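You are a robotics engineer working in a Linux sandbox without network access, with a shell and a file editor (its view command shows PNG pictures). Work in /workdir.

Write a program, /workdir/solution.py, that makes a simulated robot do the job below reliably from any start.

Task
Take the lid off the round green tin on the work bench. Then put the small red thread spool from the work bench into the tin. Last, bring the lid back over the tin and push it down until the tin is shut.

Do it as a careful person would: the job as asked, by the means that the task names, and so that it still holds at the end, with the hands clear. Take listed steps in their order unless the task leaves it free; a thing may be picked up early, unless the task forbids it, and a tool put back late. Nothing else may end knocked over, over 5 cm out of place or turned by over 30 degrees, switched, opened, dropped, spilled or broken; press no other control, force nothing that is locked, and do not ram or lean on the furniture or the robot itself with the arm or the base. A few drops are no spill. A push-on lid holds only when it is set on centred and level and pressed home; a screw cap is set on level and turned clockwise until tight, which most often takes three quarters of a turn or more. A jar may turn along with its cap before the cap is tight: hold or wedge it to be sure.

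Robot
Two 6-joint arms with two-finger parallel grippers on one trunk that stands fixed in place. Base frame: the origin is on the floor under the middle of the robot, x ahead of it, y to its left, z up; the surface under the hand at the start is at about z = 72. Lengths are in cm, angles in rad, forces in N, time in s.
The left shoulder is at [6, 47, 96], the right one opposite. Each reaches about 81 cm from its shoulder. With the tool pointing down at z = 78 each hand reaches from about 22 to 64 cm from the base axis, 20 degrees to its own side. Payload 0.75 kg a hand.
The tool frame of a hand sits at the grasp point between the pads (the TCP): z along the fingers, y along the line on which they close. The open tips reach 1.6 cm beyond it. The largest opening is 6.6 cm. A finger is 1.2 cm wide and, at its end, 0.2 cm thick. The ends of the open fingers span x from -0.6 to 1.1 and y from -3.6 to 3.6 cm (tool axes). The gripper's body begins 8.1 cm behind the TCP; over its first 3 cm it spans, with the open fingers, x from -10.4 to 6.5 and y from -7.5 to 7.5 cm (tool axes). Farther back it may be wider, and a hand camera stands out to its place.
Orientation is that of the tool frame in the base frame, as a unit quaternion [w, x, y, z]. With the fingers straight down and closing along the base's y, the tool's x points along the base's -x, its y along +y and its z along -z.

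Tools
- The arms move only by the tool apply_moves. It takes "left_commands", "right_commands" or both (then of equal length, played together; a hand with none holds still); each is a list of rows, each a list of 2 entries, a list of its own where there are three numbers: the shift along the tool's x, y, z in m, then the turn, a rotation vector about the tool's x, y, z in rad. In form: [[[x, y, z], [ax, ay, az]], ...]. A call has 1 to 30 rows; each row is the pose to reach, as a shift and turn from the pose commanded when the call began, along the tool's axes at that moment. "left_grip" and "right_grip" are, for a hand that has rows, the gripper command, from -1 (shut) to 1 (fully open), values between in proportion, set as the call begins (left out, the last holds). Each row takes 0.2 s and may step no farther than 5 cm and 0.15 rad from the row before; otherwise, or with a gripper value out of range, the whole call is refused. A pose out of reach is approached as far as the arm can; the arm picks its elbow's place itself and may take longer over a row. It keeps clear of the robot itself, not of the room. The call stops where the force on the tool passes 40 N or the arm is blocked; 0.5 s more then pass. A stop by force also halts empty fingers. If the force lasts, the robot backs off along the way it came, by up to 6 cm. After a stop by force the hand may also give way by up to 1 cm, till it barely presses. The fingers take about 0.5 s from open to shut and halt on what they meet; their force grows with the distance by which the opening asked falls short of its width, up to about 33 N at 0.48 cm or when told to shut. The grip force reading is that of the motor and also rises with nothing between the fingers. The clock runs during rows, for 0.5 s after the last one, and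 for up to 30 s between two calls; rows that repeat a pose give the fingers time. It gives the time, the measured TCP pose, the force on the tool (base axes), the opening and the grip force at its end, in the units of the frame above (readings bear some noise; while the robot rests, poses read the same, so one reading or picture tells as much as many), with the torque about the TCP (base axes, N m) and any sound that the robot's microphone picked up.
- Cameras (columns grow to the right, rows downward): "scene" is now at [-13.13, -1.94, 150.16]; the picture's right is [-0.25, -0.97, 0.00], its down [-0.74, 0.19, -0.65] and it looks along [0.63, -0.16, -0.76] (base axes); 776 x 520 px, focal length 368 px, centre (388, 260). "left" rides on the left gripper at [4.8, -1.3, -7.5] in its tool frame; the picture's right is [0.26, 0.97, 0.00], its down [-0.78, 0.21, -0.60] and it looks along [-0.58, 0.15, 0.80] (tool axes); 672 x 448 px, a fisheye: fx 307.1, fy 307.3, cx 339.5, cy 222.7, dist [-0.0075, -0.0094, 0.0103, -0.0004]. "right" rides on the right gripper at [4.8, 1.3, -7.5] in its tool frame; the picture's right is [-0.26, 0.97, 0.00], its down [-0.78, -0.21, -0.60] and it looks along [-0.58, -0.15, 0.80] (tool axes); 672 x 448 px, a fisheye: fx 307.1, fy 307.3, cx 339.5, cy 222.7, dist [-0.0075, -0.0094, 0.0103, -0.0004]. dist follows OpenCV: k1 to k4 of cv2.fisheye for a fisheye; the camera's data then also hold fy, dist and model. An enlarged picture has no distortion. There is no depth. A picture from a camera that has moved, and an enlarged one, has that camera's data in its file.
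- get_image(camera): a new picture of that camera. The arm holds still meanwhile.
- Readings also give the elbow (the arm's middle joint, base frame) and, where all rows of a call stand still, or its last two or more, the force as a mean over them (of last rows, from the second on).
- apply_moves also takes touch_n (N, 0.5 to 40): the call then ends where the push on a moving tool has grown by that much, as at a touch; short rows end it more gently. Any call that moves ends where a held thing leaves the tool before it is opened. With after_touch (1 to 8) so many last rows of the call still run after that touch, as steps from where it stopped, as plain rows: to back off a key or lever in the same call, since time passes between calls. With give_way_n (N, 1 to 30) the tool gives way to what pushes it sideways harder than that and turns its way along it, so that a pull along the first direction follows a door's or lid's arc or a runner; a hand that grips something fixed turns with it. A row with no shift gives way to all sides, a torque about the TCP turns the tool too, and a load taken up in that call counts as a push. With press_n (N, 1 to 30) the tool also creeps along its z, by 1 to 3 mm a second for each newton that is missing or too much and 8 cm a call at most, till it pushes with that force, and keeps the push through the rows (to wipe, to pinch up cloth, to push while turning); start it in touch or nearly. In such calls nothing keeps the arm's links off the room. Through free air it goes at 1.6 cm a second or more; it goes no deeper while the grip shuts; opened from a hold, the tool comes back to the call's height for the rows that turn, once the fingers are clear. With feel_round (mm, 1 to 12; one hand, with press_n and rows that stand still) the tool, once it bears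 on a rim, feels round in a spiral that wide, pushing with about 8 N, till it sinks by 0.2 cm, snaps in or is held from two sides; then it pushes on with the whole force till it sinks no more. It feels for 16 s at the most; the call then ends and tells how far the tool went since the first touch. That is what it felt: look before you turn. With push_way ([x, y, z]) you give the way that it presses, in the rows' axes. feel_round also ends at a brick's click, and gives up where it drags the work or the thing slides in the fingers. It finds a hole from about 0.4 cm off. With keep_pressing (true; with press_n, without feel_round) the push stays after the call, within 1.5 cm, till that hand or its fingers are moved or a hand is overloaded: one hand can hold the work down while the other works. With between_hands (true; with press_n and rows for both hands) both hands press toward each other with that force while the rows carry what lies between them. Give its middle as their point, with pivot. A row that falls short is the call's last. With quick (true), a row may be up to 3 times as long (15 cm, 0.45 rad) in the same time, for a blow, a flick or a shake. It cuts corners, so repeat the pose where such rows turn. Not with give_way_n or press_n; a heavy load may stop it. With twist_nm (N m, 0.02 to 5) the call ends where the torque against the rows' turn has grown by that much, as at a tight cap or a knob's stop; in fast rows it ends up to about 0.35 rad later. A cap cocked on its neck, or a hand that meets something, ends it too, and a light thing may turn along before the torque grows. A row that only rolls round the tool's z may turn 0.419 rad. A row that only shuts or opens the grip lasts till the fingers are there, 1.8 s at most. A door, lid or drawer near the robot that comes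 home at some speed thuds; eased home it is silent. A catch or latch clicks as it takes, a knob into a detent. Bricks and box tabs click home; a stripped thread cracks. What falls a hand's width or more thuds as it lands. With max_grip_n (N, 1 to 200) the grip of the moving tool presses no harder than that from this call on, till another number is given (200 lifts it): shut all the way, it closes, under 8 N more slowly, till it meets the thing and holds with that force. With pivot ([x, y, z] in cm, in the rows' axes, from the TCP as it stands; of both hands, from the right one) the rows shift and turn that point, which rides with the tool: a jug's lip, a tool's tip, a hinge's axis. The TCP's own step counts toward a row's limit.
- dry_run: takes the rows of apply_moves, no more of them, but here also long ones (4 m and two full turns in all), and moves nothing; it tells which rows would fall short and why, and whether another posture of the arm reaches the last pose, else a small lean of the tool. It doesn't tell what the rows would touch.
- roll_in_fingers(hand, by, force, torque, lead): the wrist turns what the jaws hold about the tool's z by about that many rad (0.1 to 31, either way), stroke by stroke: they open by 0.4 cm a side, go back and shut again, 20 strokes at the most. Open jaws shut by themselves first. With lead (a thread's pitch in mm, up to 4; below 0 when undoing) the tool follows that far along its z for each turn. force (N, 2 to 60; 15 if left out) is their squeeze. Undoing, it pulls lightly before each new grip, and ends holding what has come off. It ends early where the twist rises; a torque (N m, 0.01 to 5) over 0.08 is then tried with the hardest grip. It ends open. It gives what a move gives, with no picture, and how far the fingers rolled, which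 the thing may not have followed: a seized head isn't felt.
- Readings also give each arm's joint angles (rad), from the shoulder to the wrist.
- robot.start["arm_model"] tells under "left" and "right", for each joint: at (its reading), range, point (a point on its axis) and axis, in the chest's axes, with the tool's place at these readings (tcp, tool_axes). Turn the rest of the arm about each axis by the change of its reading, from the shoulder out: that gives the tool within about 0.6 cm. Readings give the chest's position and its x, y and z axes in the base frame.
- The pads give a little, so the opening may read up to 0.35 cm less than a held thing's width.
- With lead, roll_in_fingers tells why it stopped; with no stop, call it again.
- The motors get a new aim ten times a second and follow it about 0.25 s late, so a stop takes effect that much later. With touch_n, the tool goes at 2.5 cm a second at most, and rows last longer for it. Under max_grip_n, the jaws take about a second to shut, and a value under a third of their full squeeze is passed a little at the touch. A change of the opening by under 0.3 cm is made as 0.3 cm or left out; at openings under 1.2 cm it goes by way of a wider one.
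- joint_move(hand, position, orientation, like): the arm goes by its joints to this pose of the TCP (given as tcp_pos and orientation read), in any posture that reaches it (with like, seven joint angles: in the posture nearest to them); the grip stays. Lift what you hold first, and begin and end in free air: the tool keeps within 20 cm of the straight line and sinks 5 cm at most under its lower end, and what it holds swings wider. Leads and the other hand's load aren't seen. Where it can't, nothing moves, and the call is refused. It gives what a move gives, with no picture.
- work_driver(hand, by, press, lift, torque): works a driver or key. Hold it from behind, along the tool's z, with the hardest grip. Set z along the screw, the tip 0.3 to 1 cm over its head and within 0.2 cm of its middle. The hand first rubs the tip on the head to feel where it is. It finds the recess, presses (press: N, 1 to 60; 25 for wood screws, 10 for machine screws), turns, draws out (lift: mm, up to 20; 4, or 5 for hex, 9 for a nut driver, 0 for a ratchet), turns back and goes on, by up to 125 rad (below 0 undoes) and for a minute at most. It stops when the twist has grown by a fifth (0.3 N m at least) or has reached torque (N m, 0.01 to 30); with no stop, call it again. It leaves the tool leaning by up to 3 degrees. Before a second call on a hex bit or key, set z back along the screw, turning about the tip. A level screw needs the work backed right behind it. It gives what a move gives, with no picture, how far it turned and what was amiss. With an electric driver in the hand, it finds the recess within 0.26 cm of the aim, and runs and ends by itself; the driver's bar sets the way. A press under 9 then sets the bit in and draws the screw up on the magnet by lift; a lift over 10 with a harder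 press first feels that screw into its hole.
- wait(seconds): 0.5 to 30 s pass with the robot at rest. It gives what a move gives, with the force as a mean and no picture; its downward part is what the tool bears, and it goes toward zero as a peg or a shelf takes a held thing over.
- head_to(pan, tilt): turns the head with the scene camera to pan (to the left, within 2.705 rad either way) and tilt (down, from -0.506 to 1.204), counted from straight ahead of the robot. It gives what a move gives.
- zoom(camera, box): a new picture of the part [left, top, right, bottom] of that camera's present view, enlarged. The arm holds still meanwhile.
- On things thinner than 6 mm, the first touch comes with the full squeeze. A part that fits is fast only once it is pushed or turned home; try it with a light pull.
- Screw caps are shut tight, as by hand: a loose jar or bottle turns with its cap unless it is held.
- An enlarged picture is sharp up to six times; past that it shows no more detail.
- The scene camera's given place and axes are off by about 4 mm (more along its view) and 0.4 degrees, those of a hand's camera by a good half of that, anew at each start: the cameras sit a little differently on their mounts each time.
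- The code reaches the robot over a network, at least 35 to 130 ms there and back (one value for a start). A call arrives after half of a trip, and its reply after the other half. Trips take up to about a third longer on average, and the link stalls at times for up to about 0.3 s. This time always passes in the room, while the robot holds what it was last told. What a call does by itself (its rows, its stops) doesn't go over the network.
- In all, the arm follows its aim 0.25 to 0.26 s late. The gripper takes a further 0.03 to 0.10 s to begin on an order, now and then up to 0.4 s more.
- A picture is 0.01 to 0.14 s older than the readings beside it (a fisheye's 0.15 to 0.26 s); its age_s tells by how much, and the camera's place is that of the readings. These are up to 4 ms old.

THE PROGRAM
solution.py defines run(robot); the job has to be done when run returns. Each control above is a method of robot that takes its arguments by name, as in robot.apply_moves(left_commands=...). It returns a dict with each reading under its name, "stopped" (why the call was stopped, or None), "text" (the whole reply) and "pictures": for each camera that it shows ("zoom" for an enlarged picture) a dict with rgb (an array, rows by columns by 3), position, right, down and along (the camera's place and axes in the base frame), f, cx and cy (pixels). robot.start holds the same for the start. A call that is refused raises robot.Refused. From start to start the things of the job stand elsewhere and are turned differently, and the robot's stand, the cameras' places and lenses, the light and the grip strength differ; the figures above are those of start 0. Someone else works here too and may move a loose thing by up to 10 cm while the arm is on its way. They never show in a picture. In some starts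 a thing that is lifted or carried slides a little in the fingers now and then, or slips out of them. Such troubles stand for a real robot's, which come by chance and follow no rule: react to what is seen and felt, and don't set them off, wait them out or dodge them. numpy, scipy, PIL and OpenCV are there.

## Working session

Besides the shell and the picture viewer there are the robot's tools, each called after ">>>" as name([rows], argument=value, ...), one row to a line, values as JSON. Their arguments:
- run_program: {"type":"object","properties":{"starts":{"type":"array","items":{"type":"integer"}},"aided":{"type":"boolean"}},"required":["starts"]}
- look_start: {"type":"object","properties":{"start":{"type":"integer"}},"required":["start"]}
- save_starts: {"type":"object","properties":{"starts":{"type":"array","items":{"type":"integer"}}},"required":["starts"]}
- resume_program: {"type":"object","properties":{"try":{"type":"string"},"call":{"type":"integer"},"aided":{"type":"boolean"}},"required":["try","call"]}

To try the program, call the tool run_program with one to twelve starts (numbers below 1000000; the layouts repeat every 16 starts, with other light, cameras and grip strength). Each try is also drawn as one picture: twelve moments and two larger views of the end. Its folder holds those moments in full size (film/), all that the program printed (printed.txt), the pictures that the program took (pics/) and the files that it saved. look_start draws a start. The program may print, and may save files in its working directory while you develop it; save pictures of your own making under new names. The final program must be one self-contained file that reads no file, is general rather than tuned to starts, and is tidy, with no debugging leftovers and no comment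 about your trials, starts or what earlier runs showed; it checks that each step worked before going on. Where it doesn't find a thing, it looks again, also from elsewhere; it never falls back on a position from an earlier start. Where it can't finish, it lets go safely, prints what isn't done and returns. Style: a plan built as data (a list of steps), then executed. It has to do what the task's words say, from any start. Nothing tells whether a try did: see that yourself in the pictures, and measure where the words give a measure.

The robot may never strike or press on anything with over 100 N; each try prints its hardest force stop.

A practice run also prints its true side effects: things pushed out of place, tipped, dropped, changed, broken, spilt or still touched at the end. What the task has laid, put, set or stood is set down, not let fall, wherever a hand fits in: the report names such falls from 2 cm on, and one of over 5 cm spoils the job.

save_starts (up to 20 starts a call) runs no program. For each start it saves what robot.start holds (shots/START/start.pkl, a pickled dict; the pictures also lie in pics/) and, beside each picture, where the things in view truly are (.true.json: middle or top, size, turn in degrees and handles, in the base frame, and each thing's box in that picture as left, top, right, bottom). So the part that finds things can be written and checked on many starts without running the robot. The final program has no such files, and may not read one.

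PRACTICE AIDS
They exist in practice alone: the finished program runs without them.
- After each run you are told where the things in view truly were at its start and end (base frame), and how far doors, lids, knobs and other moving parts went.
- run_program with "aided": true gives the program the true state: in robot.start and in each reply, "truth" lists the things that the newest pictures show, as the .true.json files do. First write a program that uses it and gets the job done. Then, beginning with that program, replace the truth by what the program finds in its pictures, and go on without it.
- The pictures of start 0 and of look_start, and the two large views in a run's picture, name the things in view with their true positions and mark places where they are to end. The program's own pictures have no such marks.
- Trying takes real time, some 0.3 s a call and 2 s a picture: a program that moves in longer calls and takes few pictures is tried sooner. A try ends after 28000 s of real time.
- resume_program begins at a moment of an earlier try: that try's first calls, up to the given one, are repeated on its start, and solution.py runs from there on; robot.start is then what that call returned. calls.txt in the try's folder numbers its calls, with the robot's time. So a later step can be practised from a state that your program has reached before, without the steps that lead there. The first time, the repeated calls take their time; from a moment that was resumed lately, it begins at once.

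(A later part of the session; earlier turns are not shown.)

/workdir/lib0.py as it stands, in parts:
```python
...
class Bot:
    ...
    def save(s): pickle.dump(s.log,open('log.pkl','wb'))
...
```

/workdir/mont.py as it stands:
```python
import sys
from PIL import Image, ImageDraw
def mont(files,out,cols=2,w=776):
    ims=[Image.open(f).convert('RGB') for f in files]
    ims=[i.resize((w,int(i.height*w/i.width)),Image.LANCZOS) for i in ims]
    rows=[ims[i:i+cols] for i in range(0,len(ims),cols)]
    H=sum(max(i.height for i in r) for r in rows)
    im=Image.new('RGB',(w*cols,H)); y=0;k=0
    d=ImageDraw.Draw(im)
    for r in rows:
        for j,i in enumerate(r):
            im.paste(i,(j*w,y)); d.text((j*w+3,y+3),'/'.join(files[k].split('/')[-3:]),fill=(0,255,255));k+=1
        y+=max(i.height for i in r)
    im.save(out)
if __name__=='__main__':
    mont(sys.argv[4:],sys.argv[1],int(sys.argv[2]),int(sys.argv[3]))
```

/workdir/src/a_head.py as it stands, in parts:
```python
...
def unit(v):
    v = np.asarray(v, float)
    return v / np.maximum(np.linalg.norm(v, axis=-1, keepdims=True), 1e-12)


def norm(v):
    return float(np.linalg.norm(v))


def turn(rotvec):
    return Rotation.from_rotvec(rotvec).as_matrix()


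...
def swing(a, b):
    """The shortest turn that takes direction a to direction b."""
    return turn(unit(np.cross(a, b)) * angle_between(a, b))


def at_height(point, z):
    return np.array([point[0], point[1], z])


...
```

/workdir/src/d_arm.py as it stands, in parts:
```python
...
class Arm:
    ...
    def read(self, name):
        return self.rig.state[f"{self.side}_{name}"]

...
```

>>> run_program(starts=[6,13], aided=true)

```text
start 6: the program ran to its end; ended at 42 s after 30 calls; force stops 0; side effects: tin/cap is still touched; picture: runs/008_start6/film.png
truly, at the start (base frame, cm): biscuit tin middle [39.5, -7.4, 76.2], turned -87.0 degrees; thread spool middle [35.7, 19.2, 74.1], turned 26.0 degrees; lid middle [39.5, -7.4, 80.8], turned -87.0 degrees; kitchen scale tare button middle [55.0, -30.2, 73.9], slid to -0.0 (shut 0.0, open 0.2); kitchen scale middle [63.3, -24.3, 72.9], turned -87.0 degrees; long wound shuttle middle [52.9, 16.3, 72.7], turned -86.0 degrees
truly, at the end (base frame, cm): biscuit tin middle [39.1, -7.7, 76.2], turned -87.0 degrees; thread spool middle [35.7, 19.2, 74.1], turned 26.0 degrees; lid middle [36.3, -31.4, 84.6], turned -87.0 degrees; kitchen scale tare button middle [55.0, -30.2, 73.9], slid to -0.0 (shut 0.0, open 0.2); long wound shuttle middle [52.9, 16.3, 72.7], turned -86.0 degrees; kitchen scale middle [63.3, -24.3, 72.9], turned -87.0 degrees; weaving comb middle [61.2, 14.0, 72.5], turned -94.0 degrees; woven sample middle [63.7, -51.0, 72.1], its own corners [[50.5, -37.0, 72.2], [53.7, -66.5, 72.1], [76.0, -64.7, 72.1], [72.7, -35.1, 72.1]], 100% lying open; top right pedestal drawer middle [51.1, -33.4, 52.4], slid to 0.0 (shut 0.0, open 42.5); pick-up stick middle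 [68.5, 18.5, 72.2], turned -89.0 degrees
truly, parts that move: kitchen scale tare button slides from 0 (shut) to 2 (open) mm: -0 at the start, -0 to -0 on the way, -0 at the end; top right pedestal drawer slides from 0 (shut) to 425 (open) mm: 0 at the start, 0 to 0 on the way, 0 at the end
0.1 stop None []
[39.55 -7.84 79.86] [39.66 -7.79 81.86]
0 right t 14.6 p [39.87 -7.38 83.99] rv [ 0.46 -0.46 -0.11] F [1.3, 2.7, 6.3] T [-0.3, 0.35, -0.08] o 4.3 0.0 stop None []
[39.53 -7.89 80.01] [39.64 -7.85 82.01] err [0.23 0.47 1.23]
1 right t 16.0 p [39.68 -7.81 82.73] rv [ 0.57 -0.57 -0.11] F [1.7, 3.2, 5.3] T [-0.28, 0.33, -0.06] o 4.3 0.1 stop None []
[25.03 -5.3  90.27] [33.9  -6.24 92.27] err [  5.78  -1.57 -10.29]
2 right t 21.6 p [33.71 -6.83 90.63] rv [-1.49  0.8   0.11] F [1.3, 0.5, -8.0] T [0.46, -0.18, 0.02] o 4.3 0.1 stop None []
[39.46 -8.05 79.78] [39.47 -7.99 81.78] err [-5.76  1.16  8.1 ]
3 right t 26.6 p [39.47 -7.55 84.69] rv [-0.11 -0.23  0.  ] F [-12.3, -12.9, 2.2] T [-0.35, 0.31, -0.03] o 4.3 0.0 stop None []
[39.54 -7.85 80.01] [39.65 -7.82 82.01] err [-0.18  0.27  1.93]
4 right t 28.3 p [40.02 -7.46 83.02] rv [ 0.34 -0.57 -0.11] F [2.6, 2.7, 5.7] T [-0.34, 0.27, -0.06] o 4.3 0.1 stop None []
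[39.62 -7.96 79.99] [39.74 -7.9  81.99] err [0.28 0.44 0.28]
shut right t 30.1 p [40.07 -7.5  82.97] rv [ 0.34 -0.69 -0.11] F [2.2, 2.6, 5.4] T [-0.46, 0.26, 0.02] o 1.99 32.6 stop None []
    truth [('biscuit tin', [39.5, -7.2, 76.2], 0, -87.0), ('thread spool', [35.7, 19.2, 74.1], 0, 26.0), ('lid', [39.5, -7.2, 80.8], 0, -87.0)]
up right t 31.7 p [39.89 -7.75 83.34] rv [-0.57  0.23 -0.11] F [-0.2, 0.5, -6.2] T [0.43, -0.32, -0.03] o 1.99 32.6 stop None ['heard: pop']
    truth [('biscuit tin', [39.3, -7.4, 76.2], 0, -87.0), ('thread spool', [35.7, 19.2, 74.1], 0, 26.0), ('lid', [39.3, -7.5, 81.2], 1, -87.0)]
up right t 33.1 p [39.66 -8.01 84.28] rv [-1.6   1.15 -0.11] F [1.1, 0.8, -9.0] T [0.35, -0.28, 0.04] o 1.99 33.3 stop None []
    truth [('biscuit tin', [39.1, -7.7, 76.2], 0, -87.0), ('thread spool', [35.7, 19.2, 74.1], 0, 26.0), ('lid', [39.1, -7.8, 82.1], 2, -87.0)]
up right t 34.5 p [39.57 -8.06 86.33] rv [-1.49  1.03 -0.11] F [3.0, 5.6, -9.2] T [0.35, -0.28, -0.02] o 1.99 32.8 stop None []
    truth [('biscuit tin', [39.1, -7.7, 76.2], 0, -87.0), ('thread spool', [35.7, 19.2, 74.1], 0, 26.0), ('lid', [39.0, -7.8, 84.2], 2, -87.0)]
side right t 37.8 p [ 36.75 -31.48  86.87] rv [-0.23  0.92  0.  ] F [12.7, 7.3, -4.8] T [-0.27, 0.36, 0.03] o 1.99 33.1 stop None []
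    truth [('biscuit tin', [39.1, -7.7, 76.2], 0, -87.0), ('thread spool', [35.7, 19.2, 74.1], 0, 26.0), ('lid', [36.3, -31.4, 84.6], 1, -87.0)]
 left t 41.5 p [32.76  2.95 90.92] rv [-10.42 -21.92 -53.66] F [-7.1, 14.0, 0.6] T [0.29, 0.26, 0.04] o 6.6 0.1 stop None []

start 13: the program ran to its end; ended at 29 s after 24 calls; force stops 0; side effects: tin/cap is still touched; picture: runs/008_start13/film.png
truly, at the start (base frame, cm): biscuit tin middle [40.1, -6.5, 76.2], turned -95.0 degrees; thread spool middle [42.6, 9.5, 74.1], turned -115.0 degrees; lid middle [40.1, -6.5, 80.8], turned -95.0 degrees; long wound shuttle middle [56.4, 15.3, 72.7], turned -93.0 degrees; weaving comb middle [64.3, 11.9, 72.5], turned -102.0 degrees; kitchen scale tare button middle [52.5, -31.1, 73.9], slid to -0.0 (shut 0.0, open 0.2)
truly, at the end (base frame, cm): biscuit tin middle [39.6, -7.0, 76.2], turned -95.0 degrees; thread spool middle [42.6, 9.5, 74.1], turned -115.0 degrees; lid middle [36.7, -30.6, 84.5], turned -95.0 degrees; kitchen scale middle [61.6, -26.3, 72.9], turned -95.0 degrees; long wound shuttle middle [56.4, 15.3, 72.7], turned -93.0 degrees; weaving comb middle [64.3, 11.9, 72.5], turned -102.0 degrees; woven sample middle [57.7, -62.1, 72.1], its own corners [[46.4, -46.5, 72.2], [45.8, -76.2, 72.1], [68.2, -77.2, 72.1], [68.7, -47.5, 72.1]], 100% lying open; top left pedestal drawer middle [51.3, 2.8, 52.4], slid to 0.0 (shut 0.0, open 42.5)
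truly, parts that move: kitchen scale tare button slides from 0 (shut) to 2 (open) mm: -0 at the start, -0 to -0 on the way, -0 at the end; top left pedestal drawer slides from 0 (shut) to 425 (open) mm: 0 at the start, 0 to 0 on the way, 0 at the end
 left t 8.4 p [29.99 29.76 99.33] rv [  0.13   0.76 -89.67] F [9.9, -9.6, 2.7] T [-0.25, -0.2, 0.03] o 6.59 0.1 stop None []
 right t 11.2 p [38.92 -7.68 90.4 ] rv [ 0.   -0.11 -0.11] F [-12.4, -13.9, 0.6] T [-0.36, 0.24, 0.0] o 6.59 0.1 stop None []
 right t 12.7 p [40.14 -6.43 86.4 ] rv [ 0.   -0.11 -0.11] F [-12.7, -14.2, 1.4] T [-0.36, 0.24, -0.01] o 6.59 0.1 stop None []
[40.21 -6.56 80.2 ] [39.95 -6.38 82.2 ]
0 right t 14.5 p [40.32 -6.18 84.35] rv [ 0.46 -0.46 -0.11] F [3.4, 2.0, 4.1] T [-0.26, 0.33, 0.05] o 4.29 0.0 stop None []
[40.12 -6.64 80.3 ] [39.82 -6.42 82.3 ] err [0.5  0.24 1.3 ]
1 right t 15.8 p [39.79 -6.29 83.03] rv [ 0.46 -0.46 -0.11] F [2.4, 2.9, 4.9] T [-0.25, 0.32, 0.02] o 4.29 0.0 stop None []
[40.05 -6.59 80.32] [39.66 -6.37 82.32] err [ 0.13  0.08 -0.04]
shut right t 17.8 p [39.75 -6.37 82.88] rv [ 0.34 -0.46 -0.11] F [-5.1, -5.9, 3.4] T [-0.23, 0.04, 0.06] o 2.02 27.1 stop None []
    truth [('biscuit tin', [40.1, -6.4, 76.2], 0, -95.0), ('thread spool', [42.6, 9.5, 74.1], 0, -115.0), ('lid', [40.1, -6.4, 80.8], 0, -95.0)]
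up right t 19.4 p [39.47 -6.68 83.17] rv [-0.8   0.69 -0.11] F [-4.2, -4.5, -6.3] T [0.38, -0.33, -0.04] o 2.02 26.9 stop None ['heard: pop']
    truth [('biscuit tin', [39.8, -6.7, 76.3], 0, -95.0), ('thread spool', [42.6, 9.5, 74.1], 0, -115.0), ('lid', [39.8, -6.8, 81.1], 1, -95.0)]
up right t 20.7 p [39.27 -6.93 84.19] rv [-1.83  1.49 -0.11] F [-0.9, -0.4, -9.5] T [0.31, -0.29, 0.0] o 2.02 27.1 stop None []
    truth [('biscuit tin', [39.6, -7.0, 76.2], 0, -95.0), ('thread spool', [42.6, 9.5, 74.1], 0, -115.0), ('lid', [39.6, -7.1, 82.1], 2, -95.0)]
up right t 22.1 p [39.31 -6.84 86.14] rv [-1.83  1.49 -0.11] F [0.8, 0.3, -9.2] T [0.28, -0.29, -0.02] o 2.02 27.1 stop None []
    truth [('biscuit tin', [39.6, -7.0, 76.2], 0, -95.0), ('thread spool', [42.6, 9.5, 74.1], 0, -115.0), ('lid', [39.6, -7.0, 84.0], 2, -95.0)]
side right t 25.3 p [ 36.54 -30.47  86.8 ] rv [-0.23  1.26  0.  ] F [12.5, 7.6, -3.9] T [-0.26, 0.32, 0.04] o 2.02 26.8 stop None []
    truth [('biscuit tin', [39.6, -7.0, 76.2], 0, -95.0), ('thread spool', [42.6, 9.5, 74.1], 0, -115.0), ('lid', [36.7, -30.5, 84.5], 1, -95.0)]
 left t 28.9 p [32.91  4.17 90.26] rv [-10.42 -21.2  -53.9 ] F [-6.6, 14.3, 0.2] T [0.27, 0.23, 0.0] o 6.59 0.0 stop None []
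```

```bash
cd /workdir; python3 - <<'E'
import pickle
from PIL import Image
import mont
fs=[]
for run in ('008_start6',):
    for i,(tag,p,st,tr) in enumerate(pickle.load(open(f'runs/{run}/log.pkl','rb'))):
        if tag in('spool','hand','hover','open','tin') and i>1:
            f=f'/tmp/{run}_{i}_{tag}.png'; Image.fromarray(p['rgb']).save(f); fs.append(f)
mont.mont(fs,'/tmp/m.png',3,640)
E
```

```text
(no output)
```

View /tmp/m.png

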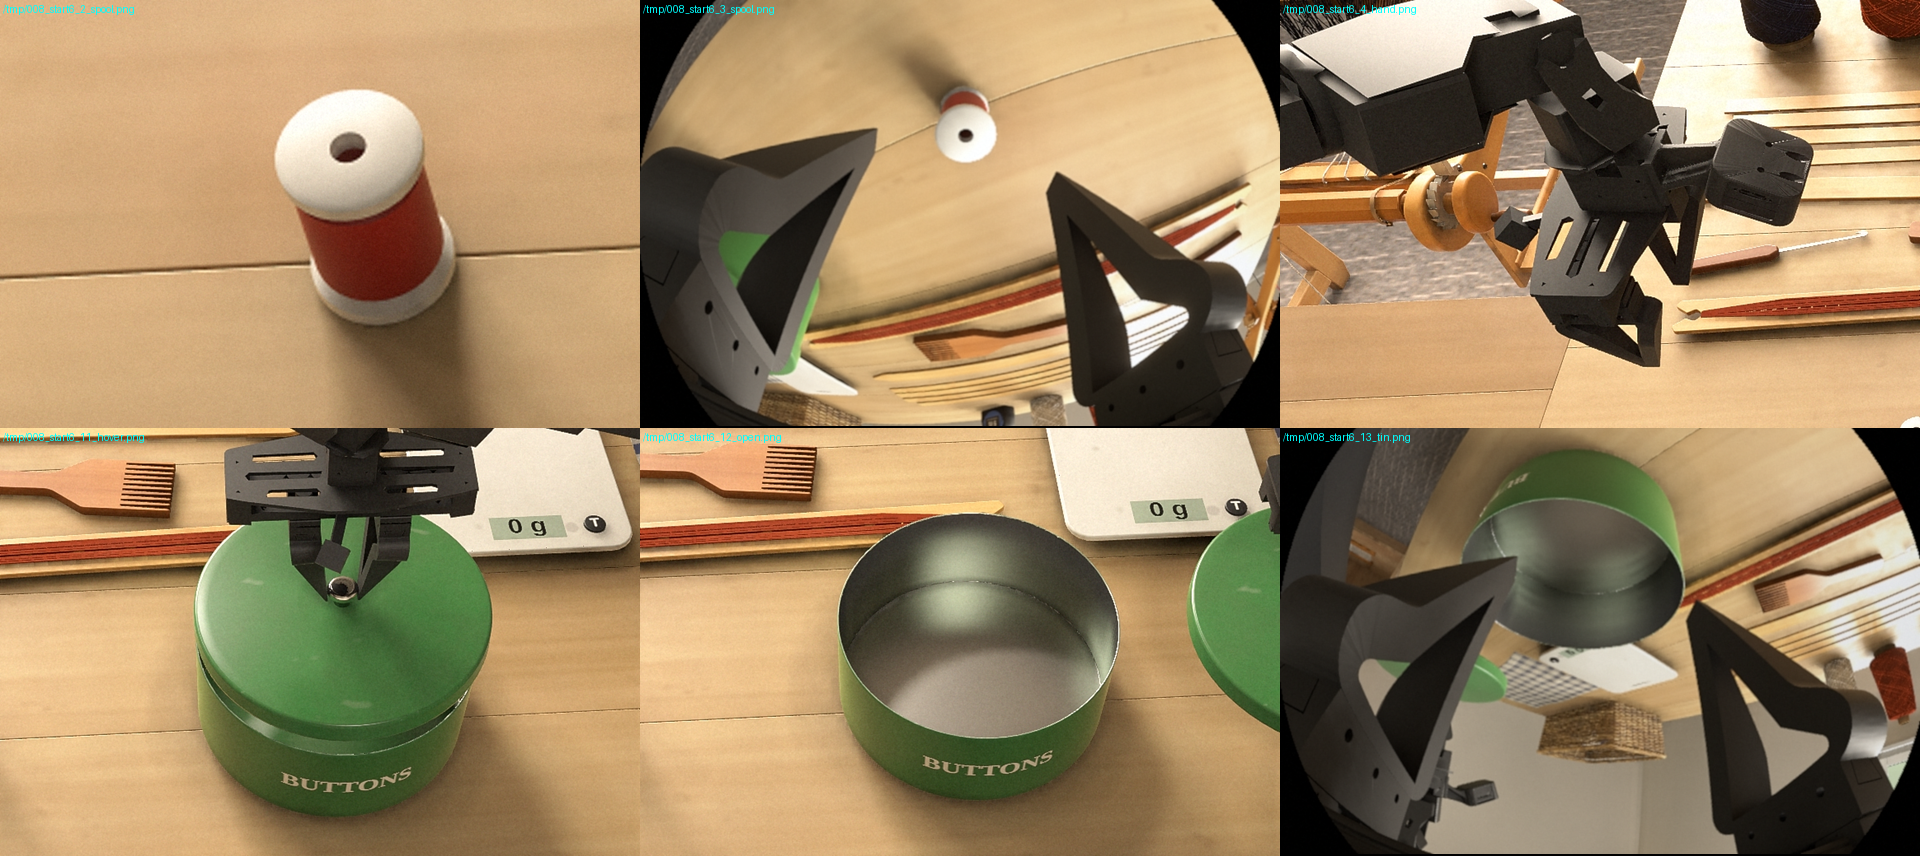

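```bash
cd /workdir; cat > src/b_view.py <<'E'

# ---------------------------------------------------------------- pictures

Pose = namedtuple("Pose", "origin axis")
Fit = namedtuple("Fit", "pose score")

# Outlines as (radius, height) along the axis, from the origin in the middle of the underside.
TIN_RADIUS, TIN_HEIGHT, TIN_FLOOR = 9.8, 8.5, 0.15
TIN_SHAPE = [(9.7, 0.0), (TIN_RADIUS, 0.12), (TIN_RADIUS, TIN_HEIGHT)]
LID_RADIUS, LID_SEAT, KNOB_HEIGHT, KNOB_WIDTH = 10.1, 7.1, 3.15, 2.0
LID_SHAPE = [(LID_RADIUS, 0.0), (LID_RADIUS, 1.25), (10.02, 1.45), (9.85, 1.55)]
SPOOL_RADIUS, SPOOL_HEIGHT, THREAD_RADIUS, FLANGE = 1.4, 4.3, 1.27, 0.5


def along(pose, height):
    return pose.origin + height * pose.axis


def rings(pose, shape, count):
    """Points on the circles of a round shape, one row of points for each circle."""
    angles = np.linspace(0, 2 * np.pi, count, endpoint=False)
    side = unit(np.cross(pose.axis, [0.6, 0.1, 0.79] if abs(pose.axis[2]) < 0.3 else [1.0, 0.0, 0.0]))
    circle = np.outer(np.cos(angles), side) + np.outer(np.sin(angles), np.cross(pose.axis, side))
    return np.array([along(pose, height) + radius * circle for radius, height in shape])


def blur(image, sigma):
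    return cv2.GaussianBlur(image, (0, 0), sigma)


def ramp(values, low, high):
    return np.clip((values - low) / (high - low), 0.0, 1.0)


def greenness(rgb):
    return (rgb[..., 1] - np.maximum(rgb[..., 0], rgb[..., 2])) / (rgb.sum(-1) + 30)


def darkness(rgb):
    """1 on the dull dark grey of the robot itself."""
    top = rgb.max(-1)
    return (1 - ramp(top, 95, 125)) * (1 - ramp((top - rgb.min(-1)) / (top + 25), 0.2, 0.3))


class View:
    """A picture with its camera."""

    def __init__(self, picture):
        self.rgb = np.asarray(picture["rgb"], np.float32)
        self.eye = np.array(picture["position"], float)
        self.axes = np.array([picture["right"], picture["down"], picture["along"]], float)
        self.focal = np.array([picture["f"], picture.get("fy", picture["f"])], float)
        self.centre = np.array([picture["cx"], picture["cy"]], float) - 0.5
        self.dist = picture["dist"] if picture.get("model") == "fisheye" else None
        self.size = np.array(self.rgb.shape[1::-1])

    def stretch(self, angle):
        return 1 + sum(k * angle ** (2 * i + 2) for i, k in enumerate(self.dist))

    def project(self, points):
        local = (np.asarray(points, float) - self.eye) @ self.axes.T
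        if self.dist is None:
            return self.centre + self.focal * local[..., :2] / np.maximum(local[..., 2:], 1e-3)
        angle = np.arctan2(np.linalg.norm(local[..., :2], axis=-1, keepdims=True), local[..., 2:])
        return self.centre + self.focal * unit(local[..., :2]) * angle * self.stretch(angle)

    def rays(self, pixels):
        flat = (np.asarray(pixels, float) - self.centre) / self.focal
        radius = np.linalg.norm(flat, axis=-1, keepdims=True)
        angle = np.arctan(radius)
        if self.dist is not None:
            angle = radius
            for _ in range(5):
                angle = radius / self.stretch(angle)
        return np.concatenate([unit(flat) * np.sin(angle), np.cos(angle)], -1) @ self.axes

    def on_level(self, pixels, z):
        """Where the rays through these pixels meet the height z."""
        rays = self.rays(pixels)
        return self.eye + rays * (z - self.eye[2]) / np.minimum(rays[..., 2:], -1e-3)

    def scale(self, point):
        """Pixels for a centimetre at that point."""
        way = np.asarray(point) - self.eye
        return self.focal[0] / (norm(way) if self.dist is not None else max(way @ self.axes[2], 1.0))

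    def shows(self, pixels, margin=2):
        return np.all((pixels >= margin) & (pixels <= self.size - 1 - margin), axis=-1)

    @staticmethod
    def sample(image, pixels):
        """The values of an image at a table of pixels."""
        pixels = np.clip(pixels, -1e4, 1e4).astype(np.float32)
        return cv2.remap(image, pixels[..., 0], pixels[..., 1], cv2.INTER_LINEAR, borderMode=cv2.BORDER_REPLICATE)

    def outline(self, pose, shape, count=160):
        """Evenly spread points in space that make the silhouette of a convex round shape."""
        points = rings(pose, shape, 120).reshape(-1, 3)
        local = (points - self.eye) @ swing(unit(points.mean(0) - self.eye), UP).T
        flat = (1e3 * local[:, :2] / np.maximum(local[:, 2:], 0.1)).astype(np.float32)
        hull = points[cv2.convexHull(flat, returnPoints=False)[:, 0]]
        hull = np.vstack([hull, hull[:1]])
        run = np.r_[0, np.cumsum(np.linalg.norm(np.diff(self.project(hull), axis=0), axis=1))]
        stations = np.linspace(0, run[-1], count, endpoint=False)
        return np.column_stack([np.interp(stations, run, column) for column in hull.T])

    def cover(self, pose, shape, grow=0.0):
        """Mask of the pixels that a round shape covers."""
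        mask = np.zeros(self.rgb.shape[:2], np.uint8)
        edge = self.project(self.outline(pose, [(radius + grow, height) for radius, height in shape], 60))
        cv2.fillPoly(mask, [np.clip(edge, -1e4, 1e4).round().astype(np.int32)], 1)
        return mask > 0

E
cat > src/c1_green.py <<'E'

# ---------------------------------------------------------------- finding the lid and the tin

def outward(pixels, inside):
    """Unit normals of a closed curve, pointing away from a pixel within it."""
    tangent = unit(np.roll(pixels, -1, 0) - np.roll(pixels, 1, 0))
    normals = np.column_stack([tangent[:, 1], -tangent[:, 0]])
    return normals * np.sign(((pixels - inside) * normals).sum(1, keepdims=True))


def green_edges(view, pixels, normals, reach):
    """Where the green ends along each normal, and whether it does so clearly and not behind the robot."""
    step, gap = 0.5, 7
    offsets = np.arange(-reach - gap * step, reach + gap * step + 0.01, step)
    tangents = normals[:, ::-1] * [1, -1]
    lines = pixels[:, None] + offsets[None, :, None] * normals[:, None]
    colours = np.mean([view.sample(view.rgb, lines + k * tangents[:, None]) for k in (-1.5, -0.5, 0.5, 1.5)], 0)
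    colours = cv2.GaussianBlur(colours, (9, 1), 1.5)
    change = np.linalg.norm(colours[:, gap + 1:1 - gap] - colours[:, gap - 1:-1 - gap], axis=-1)
    inner, outer = colours[:, :-2 * gap], colours[:, 2 * gap:]
    drop = ramp(greenness(inner) - greenness(outer), 0.02, 0.1) * ramp(greenness(inner), -0.02, 0.02)
    drop *= 1 - 0.8 * ramp(greenness(outer), 0.04, 0.12)
    merit = change * drop * np.exp(-0.5 * (offsets[gap:-gap] / reach) ** 2)
    rows, best = np.arange(len(pixels)), np.clip(merit.argmax(1), 1, change.shape[1] - 2)
    before, peak, after = (change[rows, best + k] for k in (-1, 0, 1))
    fine = np.clip(0.5 * (before - after) / np.minimum(before - 2 * peak + after, -1e-3), -1, 1)
    edges = pixels + (offsets[gap + best] + step * fine)[:, None] * normals
    clear = (merit[rows, best] > 3) & (darkness(outer[rows, best]) < 0.5) & view.shows(edges, 5)
    return edges, clear


def fit_edges(view, pose, edges_of, tilts, reach=1.0, anchor=None):
    """Draw a pose onto the green edges of a picture. The score is the share of edge points that agree.

    edges_of(pose) gives points in space with their normals in the picture; anchor is the knob's pixel.
    """
    scale = view.scale(pose.origin)
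    for share in (1.0, 0.6, 0.3, 0.15, 0.0):
        span = max(share * reach * scale, 2.5)
        points, normals = edges_of(pose)
        edges, clear = green_edges(view, view.project(points), normals, span)
        if clear.sum() < 15:
            return Fit(pose, 0.0)
        arms, normals, edges = points[clear] - pose.origin, normals[clear], edges[clear]

        def misses(x):
            spin = turn(np.r_[x[3:] / 10, 0] if tilts else np.zeros(3))
            miss = ((view.project(pose.origin + x[:3] + arms @ spin.T) - edges) * normals).sum(1)
            if anchor is not None:
                knob = view.project(pose.origin + x[:3] + KNOB_HEIGHT * spin @ pose.axis)
                miss = np.r_[miss, np.tile(0.3 * (knob - anchor), 12)]
            return np.r_[miss, 0.5 * x]

        x = least_squares(misses, np.zeros(5 if tilts else 3), loss="cauchy", f_scale=max(0.2 * span, 0.6),
                          max_nfev=15).x
        agree = np.abs(misses(x)[:len(arms)]) < 1.0
        pose = Pose(pose.origin + x[:3], turn(np.r_[x[3:] / 10, 0]) @ pose.axis if tilts else pose.axis)
    return Fit(pose, agree.sum() / len(points))


def fit_lid(view, pose, reach=1.0, anchor=None):
    def edges_of(pose):
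        points = view.outline(pose, LID_SHAPE, 240)
        return points, outward(view.project(points), view.project(along(pose, 0.7)))
    return fit_edges(view, pose, edges_of, True, reach, anchor)


def fit_tin(view, pose, reach=1.0, lid=None, tilts=False):
    """Fit the foot, the sides and the near rim of the tin, as far as the lid does not hide them."""
    hidden = np.zeros(view.rgb.shape[:2], np.float32)
    if lid is not None:
        hidden[view.cover(lid, LID_SHAPE, 0.2)] = 1

    def edges_of(pose):
        body, rim = view.outline(pose, TIN_SHAPE, 240), rings(pose, TIN_SHAPE[-1:], 200)[0]
        lower = (body - pose.origin) @ pose.axis < TIN_HEIGHT - 0.1
        near = (unit(rim - along(pose, TIN_HEIGHT)) * unit(view.eye - rim)).sum(1) > 0.12
        points = np.vstack([body[lower], rim[near]])
        normals = np.vstack([outward(view.project(body), view.project(along(pose, TIN_HEIGHT / 2)))[lower],
                             -outward(view.project(rim), view.project(along(pose, TIN_HEIGHT)))[near]])
        seen = view.sample(hidden, view.project(points)[None])[0] < 0.01
        return (points[seen], normals[seen]) if seen.sum() > 40 else (points, normals)
    return fit_edges(view, pose, edges_of, tilts, reach)


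def knob_pixels(view, scale):
    """Middles of the spots of a knob's size that green surrounds, the clearest first."""
    shrink = min(1.0, 6.0 / scale)
    green = ramp(greenness(blur(view.rgb, 0.8)), 0.03, 0.12).astype(np.float32)
    small = cv2.resize(green, None, fx=shrink, fy=shrink, interpolation=cv2.INTER_AREA)
    size = scale * shrink
    distance = np.hypot(*np.mgrid[-14:15, -14:15]) / size
    ring, core = (distance > 1.35) & (distance < 2.1), distance < 0.65
    merit = cv2.filter2D(small, -1, (ring / ring.sum() - core / core.sum()).astype(np.float32))
    peaks = np.argwhere((merit > 0.3) & (merit == cv2.dilate(merit, np.ones((9, 9)))))
    found = []
    for row, column in sorted(peaks, key=lambda peak: -merit[tuple(peak)])[:4]:
        pixel = (np.array([column, row]) + 0.5) / shrink - 0.5
        spokes = rings(Pose(np.zeros(3), UP), [(1.0, 0.0)], 40)[0, :, :2]
        radii = np.arange(0.4 * scale, 1.6 * scale, 0.5)
        plain = view.sample(green, pixel + spokes[:, None] * radii[None, :, None]) < 0.5
        ends = plain.any(1) & ~plain[:, -1]
        if ends.sum() >= 16:
            rim = pixel + spokes[ends] * radii[len(radii) - 1 - plain[ends, ::-1].argmax(1), None]
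            pixel = least_squares(lambda x: np.linalg.norm(rim - x[:2], axis=1) - x[2], np.r_[pixel, 0.9 * scale],
                                  loss="soft_l1", f_scale=0.08 * scale).x[:2]
        found.append(pixel)
    return found


def find_lid(view, near, heights, axes):
    """The lid whose knob is in view, tried with the knob at these heights and the lid along these axes."""
    scale = view.scale(near)
    green = ramp(greenness(blur(view.rgb, max(0.15 * scale, 0.8))), -0.01, 0.06).astype(np.float32)
    robot = darkness(blur(view.rgb, 1.0)).astype(np.float32)
    probes = np.array([rings(Pose(-KNOB_HEIGHT * axis, axis), [(9.2, 1.1), (11.1, 0.6)], 40) for axis in axes])
    guesses = []
    for pixel in knob_pixels(view, scale):
        for z in heights:
            knob = view.on_level(pixel, z)
            inner, outer = np.moveaxis(view.project(knob + probes), 1, 0)
            within, beyond = view.sample(green, inner), view.sample(green, outer)
            telling = view.shows(outer) * (1 - view.sample(robot, outer))
            merit = (telling * (within * (1 - beyond) - 2 * (1 - within))).mean(1)
            merit -= knob[2] + probes[:, 1, :, 2].min(1) < BENCH_Z - 2.0
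            best = merit.argmax()
            guesses.append((merit[best], Pose(knob - KNOB_HEIGHT * axes[best], axes[best]), pixel))
    guesses.sort(key=lambda guess: -guess[0])
    fits = [fit_lid(view, pose, 1.0, pixel) for merit, pose, pixel in guesses[:4] if merit > 0.1]
    return max(fits, key=lambda fit: fit.score, default=Fit(None, 0.0))


def find_tin(view, near, span, lid=None):
    """The tin on the bench, within span of a point, known by its green wall."""
    green = ramp(greenness(blur(view.rgb, 1.0)), 0.0, 0.08).astype(np.float32)
    unknown = darkness(blur(view.rgb, 1.0)) > 0.5
    if lid is not None:
        unknown |= view.cover(lid, LID_SHAPE, 0.3)
    vote = np.where(unknown, 0, 2 * green - 1).astype(np.float32)
    steps = np.arange(-span, span + 0.1, 0.7)
    places = at_height(near, BENCH_Z) + np.stack(np.meshgrid(steps, steps, [0.0]), -1).reshape(-1, 3)
    bands = rings(Pose(np.zeros(3), UP), [(TIN_RADIUS, 0.9), (TIN_RADIUS, 4.0), (TIN_RADIUS, 7.6), (10.9, 0.0)], 36)
    facing = unit(bands[0] * [1, 1, 0]) @ unit(view.eye - at_height(near, BENCH_Z + 4)) > 0.1
    if not facing.any():
        return Fit(None, 0.0)
    merit = 0
    for weight, band in zip((1.5, 1, 1, -1.5), bands):
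        pixels = view.project(places[:, None] + band[facing])
        merit = merit + weight * (view.sample(vote, pixels) * view.shows(pixels)).mean(1)
    if merit.max() < 2.0:
        return Fit(None, 0.0)
    return fit_tin(view, Pose(places[merit.argmax()], UP), 1.0, lid)


def tilted_axes(axis, most, step):
    """Directions spread over a cone round an axis."""
    grid = np.arange(-np.floor(most / step), np.floor(most / step) + 1) * step
    return np.array([swing(UP, axis) @ turn([a, b, 0]) @ UP for a in grid for b in grid if np.hypot(a, b) <= most])

E
cat > vt.py <<'E'
import pickle,sys,time,glob,json
src=''.join(open(f'/workdir/src/{n}.py').read() for n in ('a_head','b_view','c1_green'))
import os
if os.path.exists('/workdir/src/c2_spool.py'): src+=open('/workdir/src/c2_spool.py').read()
exec(src)
np.set_printoptions(precision=2,suppress=True,linewidth=200)
from PIL import Image
import mont
def draw(view,items,f,up=1):
    im=cv2.resize(view.rgb.astype(np.uint8),None,fx=up,fy=up,interpolation=cv2.INTER_CUBIC)
    for pose,shape,col in items:
        if pose is None: continue
        for u in view.project(np.vstack([view.outline(pose,shape,90)]+([rings(pose,shape[-1:],60)[0]] if shape is TIN_SHAPE else [])+([[along(pose,KNOB_HEIGHT)]] if shape is LID_SHAPE else []))):
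            if np.abs(u).max()<5000: cv2.circle(im,tuple((((u+.5)*up-.5)*16).astype(int)),16,col,-1,cv2.LINE_AA,4)
    Image.fromarray(im).save(f); return f
def tilt(p): return np.degrees(p.axis[:2])
def truth(tr):
    T={t['name']:t for t in tr or []}; o={}
    if 'lid' in T: o['lid']=np.array(T['lid']['centre'])-[0,0,1.68]; o['lt']=T['lid']['tilt']
    if 'biscuit tin' in T: o['tin']=np.array(T['biscuit tin']['centre'])-[0,0,4.2]
    if 'thread spool' in T: o['spool']=np.array(T['thread spool']['centre']); o['st']=T['thread spool']['tilt']
    return o
E
cat > t1.py <<'E'
from vt import *
fs=[]
for run in ('003_start0','004_start2','005_start2','008_start6','008_start13'):
    for i,(tag,p,st,tr) in enumerate(pickle.load(open(f'runs/{run}/log.pkl','rb'))):
        T=truth(tr)
        if tag in('spool','hand') or 'lid' not in T: continue
        v=View(p); t0=time.time()
        if v.dist is None and v.focal[0]<500: continue
        hand=v.dist is not None
        if hand and tag!='tin': L=find_lid(v,T['lid']+[0,0,3],T['lid'][2]+3.15+np.arange(-1.5,1.6,0.75),tilted_axes(UP,0.15,0.07))
        else: L=fit_lid(v,Pose(T['lid'],UP),1.5)
        N=find_tin(v,T['tin'],3,L.pose if L.score>0.15 else None) if 'tin' in T and (not hand or tag=='tin') else Fit(None,0)
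        print(run,i,tag,'hand' if hand else 'scene','lid',round(L.score,2),L.pose and (L.pose.origin-T['lid'],tilt(L.pose),T['lt']),'tin',round(N.score,2),N.pose and N.pose.origin-T['tin'],round(time.time()-t0,1))
        if run=='008_start6' and i>6: fs.append(draw(v,[(L.pose,LID_SHAPE,(255,0,255)),(N.pose,TIN_SHAPE,(0,255,255))],f'/tmp/o{i}.png'))
mont.mont(fs[-4:],'/tmp/m.png',2,776)
E
python3 t1.py | sed 's/array//g'
```

```text
003_start0 0 z100 hand lid 0.7 (([-0.61, -1.1 ,  0.27]), ([2.2 , 0.39]), 0) tin 0 None 0.4
003_start0 1 z95 hand lid 0.62 (([-0.33, -0.84,  0.52]), ([2.06, 0.26]), 0) tin 0 None 0.4
003_start0 2 z90 hand lid 0.55 (([-0.09, -0.64,  0.92]), ([2.35, 0.09]), 0) tin 0 None 0.4
003_start0 3 z87 hand lid 0.52 (([-0.09, -0.67,  0.59]), ([2.51, 0.55]), 0) tin 0 None 0.4
003_start0 4 z85 hand lid 0.48 (([ 0.03, -0.7 ,  0.52]), ([2.43, 0.69]), 0) tin 0 None 0.3
003_start0 5  scene lid 0.33 (([ 0.33,  0.24, -0.84]), ([-8.74,  0.04]), 0) tin 0.0 None 0.2
004_start2 0  hand lid 0.52 (([ 0.81, -0.47,  0.06]), ([0.24, 2.44]), 0) tin 0 None 0.3
004_start2 1  hand lid 0.47 (([ 0.78, -0.55,  0.21]), ([0.24, 2.61]), 0) tin 0 None 0.4
004_start2 2  hand lid 0.43 (([ 0.71, -0.47,  0.22]), ([0.23, 2.53]), 0) tin 0 None 0.4
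004_start2 3  scene lid 0.38 (([ 0.88,  0.01, -0.66]), ([ 4.14, -0.51]), 0) tin 0.0 None 0.2
004_start2 4  hand lid 0.4 (([ 0.68, -0.39,  0.26]), ([0.16, 2.47]), 0) tin 0 None 0.4
004_start2 5  scene lid 0.39 (([ 0.91,  0.08, -0.64]), ([ 4.09, -0.5 ]), 0) tin 0.0 None 0.1
004_start2 6  scene lid 0.34 (([-0.59,  0.12, -0.14]), ([-7.01,  2.19]), 1) tin 0.0 None 0.1
004_start2 7  scene lid 0.58 (([ 0.31,  0.04, -0.48]), ([0.83, 1.09]), 2) tin 0.0 None 0.1
004_start2 8  scene lid 0.69 (([ 0.29,  0.  , -0.52]), ([0.89, 1.13]), 2) tin 0.0 None 0.1
004_start2 9  hand lid 0.4 (([ 0.67, -0.44,  0.27]), ([1.21, 3.74]), 2) tin 0 None 0.4
005_start2 1  scene lid 0.5 (([ 0.37,  0.09, -0.47]), ([-1.  , -0.91]), 1) tin 0.0 None 0.1
005_start2 2  scene lid 0.4 (([ 0.81,  0.05, -0.55]), ([ 3.33, -1.12]), 1) tin 0.0 None 0.2
005_start2 3  scene lid 0.33 (([ 0.01,  0.15, -0.57]), ([-7.28,  0.72]), 0) tin 0.0 None 0.2
005_start2 4  scene lid 0.32 (([ 0.11,  0.1 , -0.7 ]), ([-8.37,  0.94]), 0) tin 0.0 None 0.2
005_start2 5  scene lid 0.34 (([-0.42,  0.21, -0.24]), ([-5.61,  0.53]), 0) tin 0.0 None 0.1
008_start6 5  hand lid 0.5 (([ 0.18, -0.38, -0.53]), ([1.28, 0.17]), 0) tin 0 None 0.3
008_start6 6  hand lid 0.44 (([ 0.2 , -0.44, -0.42]), ([1.18, 0.2 ]), 0) tin 0 None 0.3
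008_start6 7  hand lid 0.43 (([ 0.26, -0.47, -0.37]), ([1.08, 0.05]), 0) tin 0 None 0.3
008_start6 8  hand lid 0.67 (([ 0.03, -0.58, -0.46]), ([1.83, 0.29]), 0) tin 0 None 0.3
008_start6 9  hand lid 0.45 (([ 0.21, -0.41, -0.4 ]), ([1.23, 0.13]), 0) tin 0 None 0.3
008_start6 10  hand lid 0.43 (([ 0.32, -0.51, -0.44]), ([1.13, 0.17]), 0) tin 0 None 0.4
008_start6 11 hover scene lid 0.52 (([ 0.74, -0.91, -0.97]), ([0.32, 1.74]), 2) tin 0.59 [ 0.9  -0.89 -1.52] 0.2
008_start6 12 open scene lid 0.31 (([ 1.45, -1.42, -2.07]), ([-0.34,  0.46]), 1) tin 0.0 None 0.1
008_start6 13 tin hand lid 0.38 (([ 0.47, -0.47,  0.07]), ([1.52, 1.91]), 1) tin 0.58 [ 0.07 -0.19 -0.08] 0.1
008_start13 5  hand lid 0.48 (([ 0.02,  0.07, -0.27]), ([-0.66,  0.91]), 0) tin 0 None 0.3
008_start13 6  hand lid 0.4 (([-0.09,  0.02, -0.19]), ([-0.68,  1.02]), 0) tin 0 None 0.3
008_start13 7  hand lid 0.4 (([-0.2 ,  0.07, -0.19]), ([-0.76,  0.91]), 0) tin 0 None 0.4
008_start13 8 hover scene lid 0.41 (([ 0.54, -0.33, -0.47]), ([0.91, 1.66]), 2) tin 0.47 [ 0.27 -0.26 -0.22] 0.2
008_start13 9 open scene lid 0.25 (([ 1.62, -0.92, -2.1 ]), ([-0.16, -0.95]), 1) tin 0.0 None 0.1
008_start13 10 tin hand lid 0.31 (([ 0.4 , -0.33, -1.62]), ([-0.99, -1.13]), 1) tin 0.59 [ 0.39  0.21 -0.72] 0.1
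```

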